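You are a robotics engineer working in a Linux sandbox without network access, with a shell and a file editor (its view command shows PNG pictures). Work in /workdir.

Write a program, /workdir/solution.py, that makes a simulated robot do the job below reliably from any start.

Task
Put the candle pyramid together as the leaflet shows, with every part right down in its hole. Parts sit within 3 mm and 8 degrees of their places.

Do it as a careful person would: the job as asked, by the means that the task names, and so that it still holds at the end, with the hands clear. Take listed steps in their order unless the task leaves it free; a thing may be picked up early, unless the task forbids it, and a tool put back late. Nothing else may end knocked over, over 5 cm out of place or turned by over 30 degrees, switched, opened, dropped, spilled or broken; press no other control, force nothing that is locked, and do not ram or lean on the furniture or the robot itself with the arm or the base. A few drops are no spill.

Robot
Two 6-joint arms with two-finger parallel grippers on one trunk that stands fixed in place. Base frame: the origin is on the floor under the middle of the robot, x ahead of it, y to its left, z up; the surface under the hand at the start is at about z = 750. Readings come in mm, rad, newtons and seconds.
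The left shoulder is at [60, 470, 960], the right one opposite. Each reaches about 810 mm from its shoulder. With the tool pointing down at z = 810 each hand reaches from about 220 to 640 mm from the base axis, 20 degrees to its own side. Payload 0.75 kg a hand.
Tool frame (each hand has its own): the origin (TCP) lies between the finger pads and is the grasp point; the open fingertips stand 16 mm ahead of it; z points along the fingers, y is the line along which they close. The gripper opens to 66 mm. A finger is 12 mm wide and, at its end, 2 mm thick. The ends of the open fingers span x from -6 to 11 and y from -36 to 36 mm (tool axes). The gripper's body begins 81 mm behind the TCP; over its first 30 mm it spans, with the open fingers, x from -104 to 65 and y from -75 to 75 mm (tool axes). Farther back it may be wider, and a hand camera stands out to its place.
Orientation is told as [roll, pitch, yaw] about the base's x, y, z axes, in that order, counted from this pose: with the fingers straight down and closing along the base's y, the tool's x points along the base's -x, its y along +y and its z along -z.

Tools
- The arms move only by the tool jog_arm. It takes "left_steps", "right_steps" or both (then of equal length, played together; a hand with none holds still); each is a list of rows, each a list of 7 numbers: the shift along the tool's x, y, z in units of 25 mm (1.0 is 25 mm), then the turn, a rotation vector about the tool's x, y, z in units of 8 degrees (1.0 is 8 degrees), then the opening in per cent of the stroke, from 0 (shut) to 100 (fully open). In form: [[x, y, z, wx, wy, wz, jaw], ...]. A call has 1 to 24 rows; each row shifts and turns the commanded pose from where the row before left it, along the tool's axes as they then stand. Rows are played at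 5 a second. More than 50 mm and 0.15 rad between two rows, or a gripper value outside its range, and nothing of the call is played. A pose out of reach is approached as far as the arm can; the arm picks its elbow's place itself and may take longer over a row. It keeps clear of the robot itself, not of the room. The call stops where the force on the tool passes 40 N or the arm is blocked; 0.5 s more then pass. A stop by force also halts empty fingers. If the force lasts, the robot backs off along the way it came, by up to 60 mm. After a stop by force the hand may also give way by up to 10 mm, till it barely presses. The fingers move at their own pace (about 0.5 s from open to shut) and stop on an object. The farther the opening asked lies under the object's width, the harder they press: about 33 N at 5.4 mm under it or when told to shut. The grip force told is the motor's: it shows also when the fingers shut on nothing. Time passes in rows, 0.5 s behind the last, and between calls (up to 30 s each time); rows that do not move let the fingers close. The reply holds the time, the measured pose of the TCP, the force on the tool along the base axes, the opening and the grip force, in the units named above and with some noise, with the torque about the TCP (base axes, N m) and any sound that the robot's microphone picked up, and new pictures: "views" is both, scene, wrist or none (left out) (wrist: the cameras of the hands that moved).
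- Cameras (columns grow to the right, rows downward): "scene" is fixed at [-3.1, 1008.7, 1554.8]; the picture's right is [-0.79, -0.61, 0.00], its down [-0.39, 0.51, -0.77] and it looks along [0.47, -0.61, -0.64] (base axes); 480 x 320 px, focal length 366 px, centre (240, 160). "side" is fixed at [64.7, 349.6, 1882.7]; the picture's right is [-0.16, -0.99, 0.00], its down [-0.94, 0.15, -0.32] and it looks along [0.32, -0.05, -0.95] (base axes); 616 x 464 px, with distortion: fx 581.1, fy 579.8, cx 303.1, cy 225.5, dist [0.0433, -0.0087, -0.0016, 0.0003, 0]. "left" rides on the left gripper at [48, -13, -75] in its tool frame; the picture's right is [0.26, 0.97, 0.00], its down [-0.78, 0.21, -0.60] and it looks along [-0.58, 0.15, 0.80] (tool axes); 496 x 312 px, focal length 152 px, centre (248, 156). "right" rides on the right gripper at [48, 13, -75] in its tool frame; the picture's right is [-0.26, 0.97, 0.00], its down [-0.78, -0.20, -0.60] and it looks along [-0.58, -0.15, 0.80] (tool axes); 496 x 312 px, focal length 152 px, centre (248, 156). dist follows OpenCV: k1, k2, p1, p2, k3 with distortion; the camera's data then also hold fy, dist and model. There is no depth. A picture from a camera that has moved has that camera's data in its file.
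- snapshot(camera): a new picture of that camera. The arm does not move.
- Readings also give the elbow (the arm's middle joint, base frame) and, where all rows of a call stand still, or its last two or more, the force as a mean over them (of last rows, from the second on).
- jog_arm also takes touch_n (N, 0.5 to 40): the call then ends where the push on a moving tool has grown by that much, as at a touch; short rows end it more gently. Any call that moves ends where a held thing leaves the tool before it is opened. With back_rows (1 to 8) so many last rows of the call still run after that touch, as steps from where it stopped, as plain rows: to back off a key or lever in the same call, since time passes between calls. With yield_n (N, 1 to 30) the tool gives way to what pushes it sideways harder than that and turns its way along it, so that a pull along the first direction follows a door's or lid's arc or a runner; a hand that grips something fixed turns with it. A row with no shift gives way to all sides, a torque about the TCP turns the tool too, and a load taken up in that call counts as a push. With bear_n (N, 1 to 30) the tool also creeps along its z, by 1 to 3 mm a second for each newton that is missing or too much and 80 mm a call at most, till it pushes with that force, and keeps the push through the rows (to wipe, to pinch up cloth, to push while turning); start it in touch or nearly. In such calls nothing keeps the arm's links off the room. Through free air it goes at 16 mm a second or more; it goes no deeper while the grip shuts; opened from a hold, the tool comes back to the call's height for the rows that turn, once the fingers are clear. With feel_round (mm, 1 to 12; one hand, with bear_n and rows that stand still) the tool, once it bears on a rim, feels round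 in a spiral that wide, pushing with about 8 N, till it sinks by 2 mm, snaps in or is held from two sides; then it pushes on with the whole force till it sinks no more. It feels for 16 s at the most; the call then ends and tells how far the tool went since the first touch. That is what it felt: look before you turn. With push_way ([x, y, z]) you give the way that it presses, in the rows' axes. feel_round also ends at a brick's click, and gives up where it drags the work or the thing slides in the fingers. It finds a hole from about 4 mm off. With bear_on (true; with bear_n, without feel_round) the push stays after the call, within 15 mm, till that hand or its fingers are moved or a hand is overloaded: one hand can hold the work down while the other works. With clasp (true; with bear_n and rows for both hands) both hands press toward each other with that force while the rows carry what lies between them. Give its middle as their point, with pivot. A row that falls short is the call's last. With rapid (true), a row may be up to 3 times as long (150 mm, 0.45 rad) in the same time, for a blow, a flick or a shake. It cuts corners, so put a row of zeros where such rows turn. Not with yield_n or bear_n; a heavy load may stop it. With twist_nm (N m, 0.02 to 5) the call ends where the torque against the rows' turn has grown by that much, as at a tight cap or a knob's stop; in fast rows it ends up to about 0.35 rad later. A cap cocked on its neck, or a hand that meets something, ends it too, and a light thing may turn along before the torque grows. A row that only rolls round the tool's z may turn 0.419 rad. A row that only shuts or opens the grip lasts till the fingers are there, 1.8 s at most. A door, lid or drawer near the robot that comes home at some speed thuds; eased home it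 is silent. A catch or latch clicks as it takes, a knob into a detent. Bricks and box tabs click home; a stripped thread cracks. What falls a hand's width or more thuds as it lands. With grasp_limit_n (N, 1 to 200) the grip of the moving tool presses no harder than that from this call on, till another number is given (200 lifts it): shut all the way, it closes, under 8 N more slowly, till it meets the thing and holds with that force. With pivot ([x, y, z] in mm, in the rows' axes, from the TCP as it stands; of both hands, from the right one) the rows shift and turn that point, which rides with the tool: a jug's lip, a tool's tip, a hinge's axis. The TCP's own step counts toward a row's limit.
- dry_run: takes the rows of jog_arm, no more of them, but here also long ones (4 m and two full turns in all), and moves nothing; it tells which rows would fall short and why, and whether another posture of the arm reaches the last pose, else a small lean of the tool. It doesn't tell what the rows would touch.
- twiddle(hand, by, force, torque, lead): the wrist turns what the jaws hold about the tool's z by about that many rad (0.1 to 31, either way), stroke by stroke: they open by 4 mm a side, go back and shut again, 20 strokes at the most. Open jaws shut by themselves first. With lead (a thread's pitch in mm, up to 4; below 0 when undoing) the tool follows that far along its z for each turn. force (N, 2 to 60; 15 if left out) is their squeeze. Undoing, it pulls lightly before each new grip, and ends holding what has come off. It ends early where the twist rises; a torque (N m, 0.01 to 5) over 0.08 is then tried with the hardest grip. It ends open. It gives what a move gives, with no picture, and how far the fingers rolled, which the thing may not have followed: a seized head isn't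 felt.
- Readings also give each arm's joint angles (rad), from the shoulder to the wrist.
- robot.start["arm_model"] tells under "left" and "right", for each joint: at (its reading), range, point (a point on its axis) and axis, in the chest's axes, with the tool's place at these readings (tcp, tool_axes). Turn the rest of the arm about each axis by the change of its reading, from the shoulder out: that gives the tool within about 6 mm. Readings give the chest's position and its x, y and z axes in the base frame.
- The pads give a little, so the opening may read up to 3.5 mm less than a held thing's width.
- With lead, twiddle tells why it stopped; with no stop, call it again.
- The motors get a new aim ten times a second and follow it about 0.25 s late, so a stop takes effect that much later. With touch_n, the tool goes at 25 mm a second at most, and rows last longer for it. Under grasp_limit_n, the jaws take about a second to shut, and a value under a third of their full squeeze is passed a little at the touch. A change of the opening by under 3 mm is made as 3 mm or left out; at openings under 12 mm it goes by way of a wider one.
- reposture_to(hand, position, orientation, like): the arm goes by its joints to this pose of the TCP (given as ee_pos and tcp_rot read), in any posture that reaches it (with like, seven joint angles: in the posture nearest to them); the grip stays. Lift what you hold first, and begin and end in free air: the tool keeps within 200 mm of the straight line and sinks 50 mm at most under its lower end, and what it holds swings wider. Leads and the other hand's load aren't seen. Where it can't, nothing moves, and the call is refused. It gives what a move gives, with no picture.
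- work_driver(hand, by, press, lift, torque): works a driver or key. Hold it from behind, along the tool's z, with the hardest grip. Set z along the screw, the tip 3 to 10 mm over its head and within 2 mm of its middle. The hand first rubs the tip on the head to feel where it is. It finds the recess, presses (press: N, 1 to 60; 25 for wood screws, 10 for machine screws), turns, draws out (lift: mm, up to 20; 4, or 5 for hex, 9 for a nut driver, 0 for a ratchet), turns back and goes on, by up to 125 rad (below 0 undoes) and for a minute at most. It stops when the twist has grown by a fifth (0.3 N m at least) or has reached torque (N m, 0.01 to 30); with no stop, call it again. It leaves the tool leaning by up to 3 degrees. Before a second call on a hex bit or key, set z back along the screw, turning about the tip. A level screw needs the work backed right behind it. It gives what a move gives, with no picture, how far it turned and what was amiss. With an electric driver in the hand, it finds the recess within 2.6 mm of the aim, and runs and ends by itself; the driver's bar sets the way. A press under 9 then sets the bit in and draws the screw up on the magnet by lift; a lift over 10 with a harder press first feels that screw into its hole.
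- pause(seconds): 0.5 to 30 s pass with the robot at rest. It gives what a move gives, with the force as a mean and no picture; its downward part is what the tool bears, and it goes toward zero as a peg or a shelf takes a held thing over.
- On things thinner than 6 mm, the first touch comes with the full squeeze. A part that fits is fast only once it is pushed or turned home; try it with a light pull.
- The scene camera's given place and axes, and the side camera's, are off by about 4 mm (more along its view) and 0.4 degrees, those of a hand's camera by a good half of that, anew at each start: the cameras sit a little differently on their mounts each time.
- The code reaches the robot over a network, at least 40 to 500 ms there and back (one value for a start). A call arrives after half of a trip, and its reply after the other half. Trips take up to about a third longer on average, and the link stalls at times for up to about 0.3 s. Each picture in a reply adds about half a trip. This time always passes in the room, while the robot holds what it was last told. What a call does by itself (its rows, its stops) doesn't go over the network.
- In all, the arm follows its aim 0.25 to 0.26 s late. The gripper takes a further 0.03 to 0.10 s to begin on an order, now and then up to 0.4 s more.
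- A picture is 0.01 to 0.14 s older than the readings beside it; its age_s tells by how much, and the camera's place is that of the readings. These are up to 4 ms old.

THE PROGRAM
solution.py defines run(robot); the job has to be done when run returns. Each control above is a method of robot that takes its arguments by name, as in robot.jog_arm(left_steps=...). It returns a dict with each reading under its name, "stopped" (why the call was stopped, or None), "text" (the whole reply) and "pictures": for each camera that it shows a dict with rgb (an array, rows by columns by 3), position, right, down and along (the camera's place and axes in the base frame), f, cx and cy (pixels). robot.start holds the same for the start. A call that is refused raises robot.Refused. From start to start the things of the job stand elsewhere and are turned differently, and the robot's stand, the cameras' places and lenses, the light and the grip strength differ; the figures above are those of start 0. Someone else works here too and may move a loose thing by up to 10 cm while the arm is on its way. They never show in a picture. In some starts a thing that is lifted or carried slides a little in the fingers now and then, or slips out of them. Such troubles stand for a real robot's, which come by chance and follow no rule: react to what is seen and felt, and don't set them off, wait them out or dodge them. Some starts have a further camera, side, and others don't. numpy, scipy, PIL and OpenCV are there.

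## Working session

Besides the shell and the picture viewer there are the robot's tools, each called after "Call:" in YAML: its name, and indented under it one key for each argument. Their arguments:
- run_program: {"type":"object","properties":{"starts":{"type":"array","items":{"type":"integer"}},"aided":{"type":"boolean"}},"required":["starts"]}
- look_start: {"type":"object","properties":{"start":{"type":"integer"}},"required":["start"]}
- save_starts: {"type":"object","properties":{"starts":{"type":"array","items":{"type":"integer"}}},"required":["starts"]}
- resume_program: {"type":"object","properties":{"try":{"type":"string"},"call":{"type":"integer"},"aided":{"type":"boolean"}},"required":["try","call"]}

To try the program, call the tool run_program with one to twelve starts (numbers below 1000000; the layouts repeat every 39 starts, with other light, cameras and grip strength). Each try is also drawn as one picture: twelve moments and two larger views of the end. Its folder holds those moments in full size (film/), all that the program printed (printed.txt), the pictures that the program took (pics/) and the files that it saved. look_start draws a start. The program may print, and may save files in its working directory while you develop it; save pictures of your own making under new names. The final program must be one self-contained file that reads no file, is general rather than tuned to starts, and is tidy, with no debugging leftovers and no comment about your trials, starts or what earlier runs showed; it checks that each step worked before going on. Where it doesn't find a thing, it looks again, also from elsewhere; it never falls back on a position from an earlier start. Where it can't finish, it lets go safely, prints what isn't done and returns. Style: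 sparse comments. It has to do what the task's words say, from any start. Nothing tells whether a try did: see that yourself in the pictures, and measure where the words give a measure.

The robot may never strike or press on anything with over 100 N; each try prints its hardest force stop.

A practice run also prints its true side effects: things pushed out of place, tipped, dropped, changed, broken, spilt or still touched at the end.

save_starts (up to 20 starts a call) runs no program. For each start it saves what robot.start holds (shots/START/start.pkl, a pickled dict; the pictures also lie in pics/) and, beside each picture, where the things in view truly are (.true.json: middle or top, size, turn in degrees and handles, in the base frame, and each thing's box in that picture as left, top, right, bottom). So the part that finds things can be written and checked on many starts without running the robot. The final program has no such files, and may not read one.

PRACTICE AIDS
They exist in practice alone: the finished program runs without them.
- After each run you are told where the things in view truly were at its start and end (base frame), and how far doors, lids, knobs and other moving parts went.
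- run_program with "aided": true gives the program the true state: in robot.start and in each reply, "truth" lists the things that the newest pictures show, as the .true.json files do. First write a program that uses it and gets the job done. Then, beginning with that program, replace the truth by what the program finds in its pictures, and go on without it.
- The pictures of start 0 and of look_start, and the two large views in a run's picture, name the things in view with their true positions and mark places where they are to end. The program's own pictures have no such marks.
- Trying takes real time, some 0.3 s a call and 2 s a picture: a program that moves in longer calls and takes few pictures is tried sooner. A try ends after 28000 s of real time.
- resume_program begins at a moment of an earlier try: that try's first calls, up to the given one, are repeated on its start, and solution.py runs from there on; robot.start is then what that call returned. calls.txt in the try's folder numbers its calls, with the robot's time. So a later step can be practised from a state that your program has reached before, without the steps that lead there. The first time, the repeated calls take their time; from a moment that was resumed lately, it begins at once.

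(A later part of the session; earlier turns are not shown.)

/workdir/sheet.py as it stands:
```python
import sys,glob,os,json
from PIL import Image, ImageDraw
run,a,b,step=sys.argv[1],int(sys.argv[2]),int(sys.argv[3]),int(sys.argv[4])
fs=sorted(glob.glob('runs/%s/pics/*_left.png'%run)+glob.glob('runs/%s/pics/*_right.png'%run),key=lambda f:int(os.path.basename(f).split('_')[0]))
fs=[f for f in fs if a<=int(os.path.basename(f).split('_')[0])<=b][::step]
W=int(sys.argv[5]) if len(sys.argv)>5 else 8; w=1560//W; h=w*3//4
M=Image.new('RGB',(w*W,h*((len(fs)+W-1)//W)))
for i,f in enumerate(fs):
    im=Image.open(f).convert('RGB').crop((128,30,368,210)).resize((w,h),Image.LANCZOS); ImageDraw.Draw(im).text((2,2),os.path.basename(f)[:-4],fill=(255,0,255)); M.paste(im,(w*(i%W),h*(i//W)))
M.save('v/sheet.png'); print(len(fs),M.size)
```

View /workdir/v/s336.png

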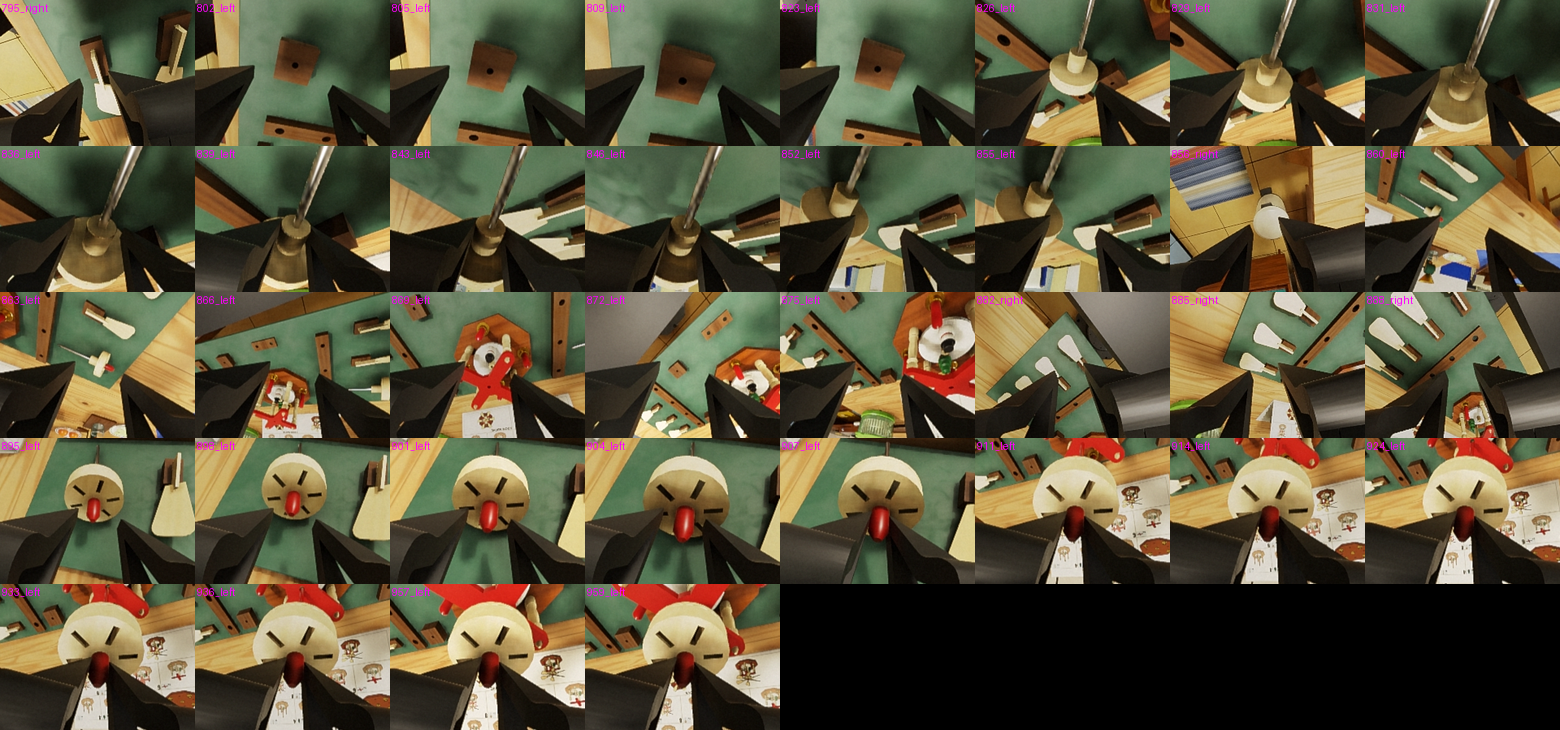

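View /workdir/v/s333.png

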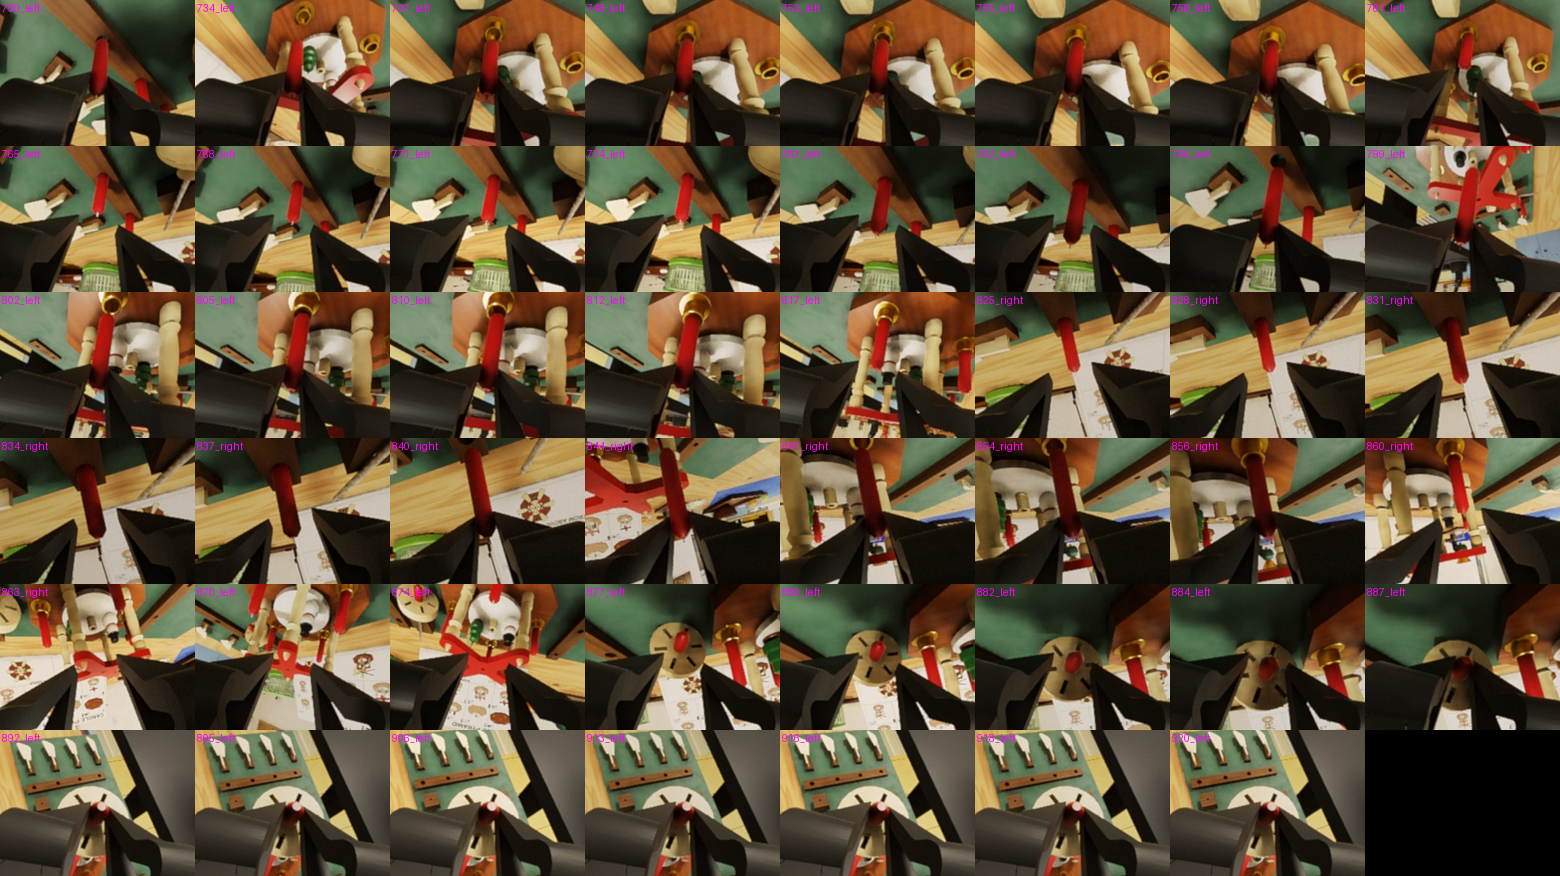

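View /workdir/v/s366.png

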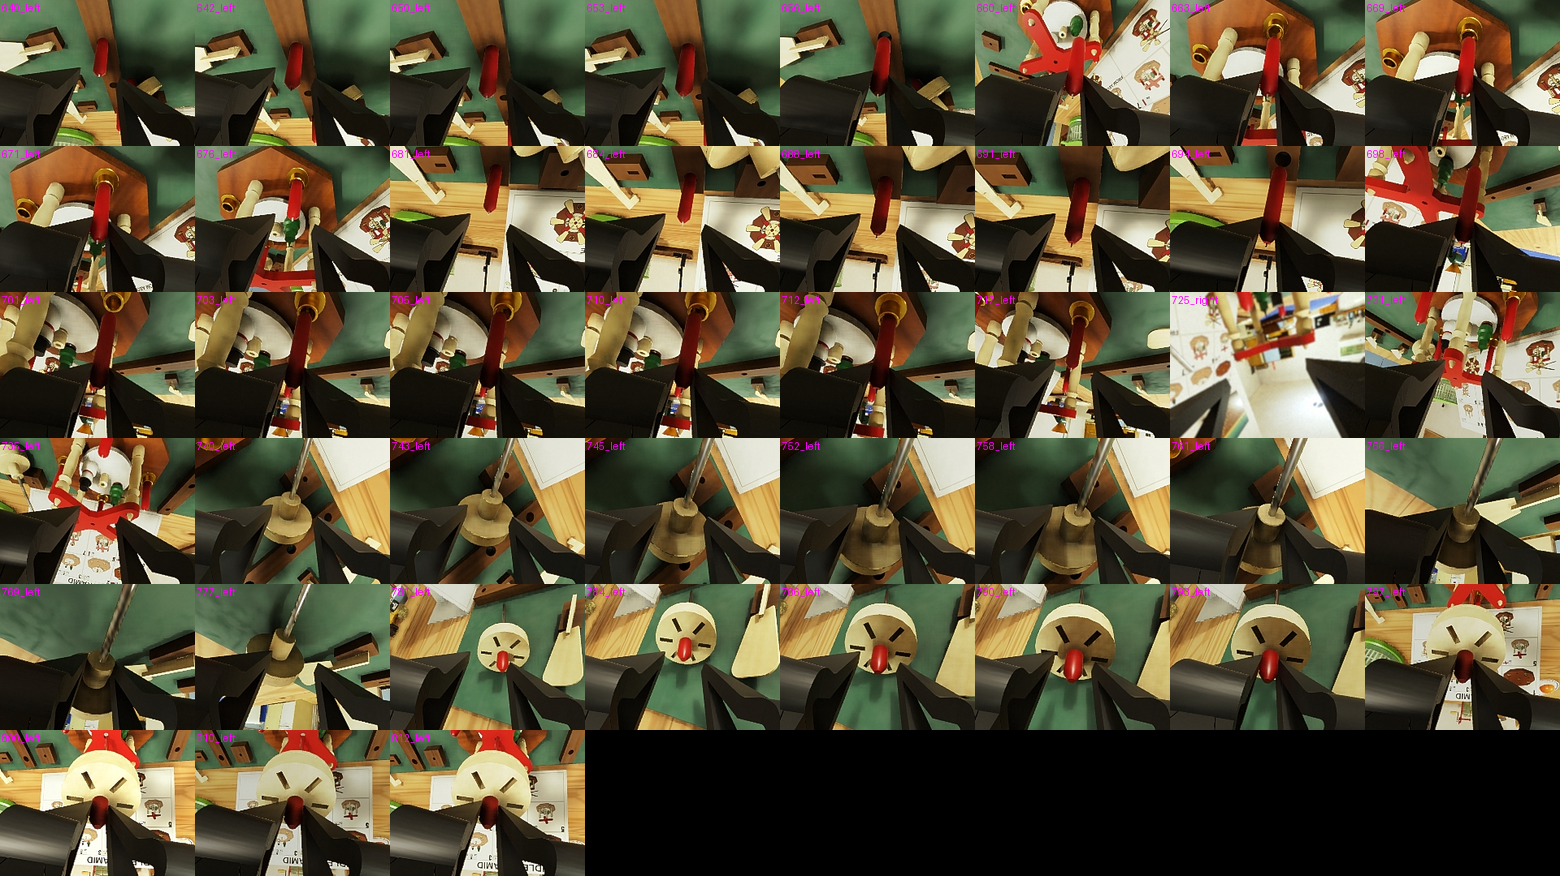

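```bash
cd /workdir && python sheet.py 046_start333 920 1080 1 8; cp v/sheet.png v/s333.png; python sheet.py 046_start366 812 950 1 8; cp v/sheet.png v/s366.png; md5sum solution.py runs/046_start3*/solution.py runs/044_start3*/solution.py | cut -c1-32 | sort | uniq -c
```

```text
42 (1560, 876)
36 (1560, 730)
     25 83ab18209c3e1ad9a36400f6b92b5306
```

View /workdir/v/s333.png

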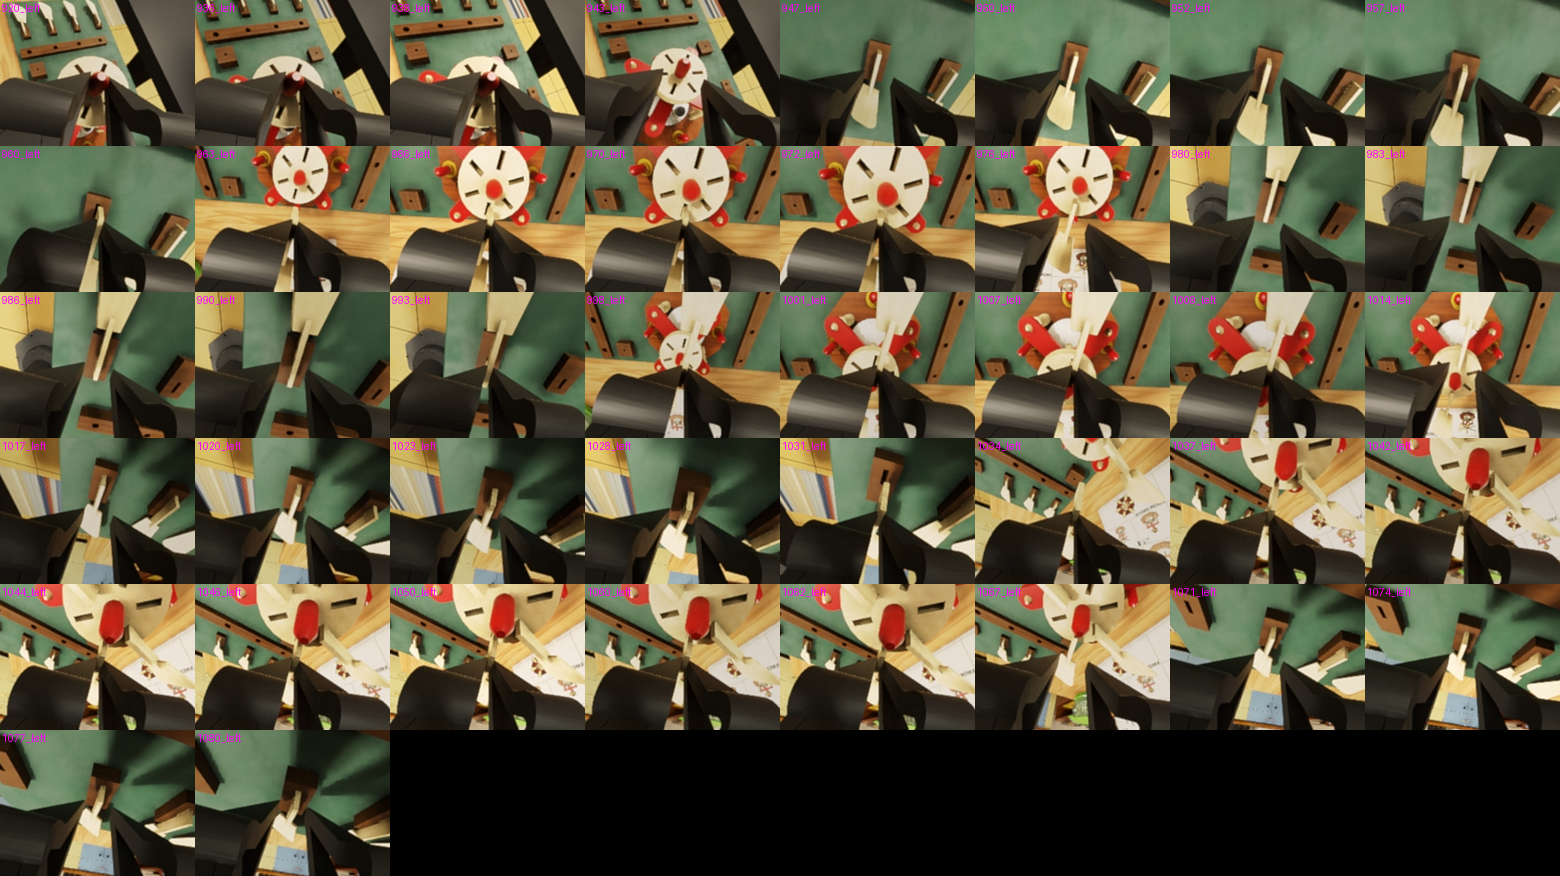

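View /workdir/v/s366.png

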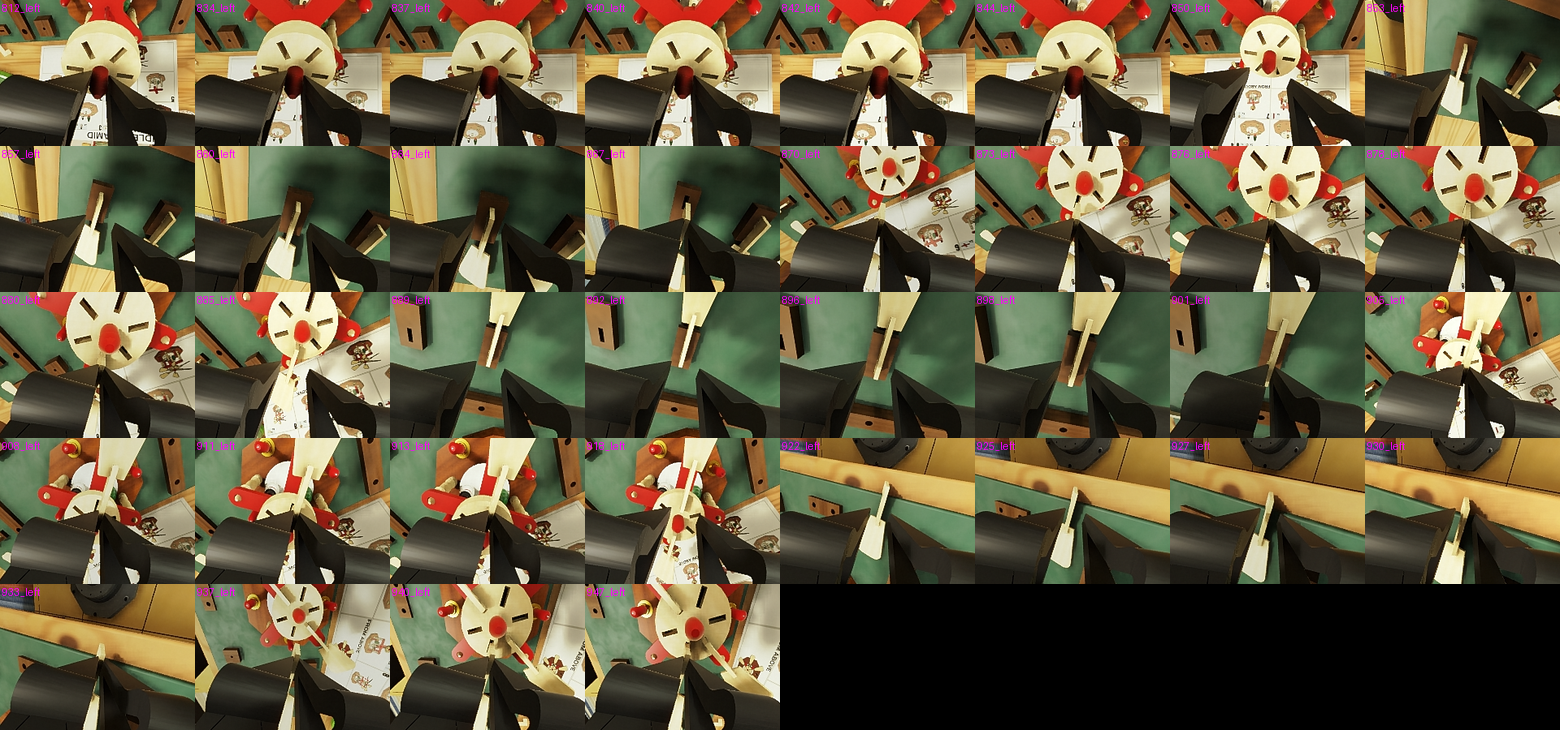

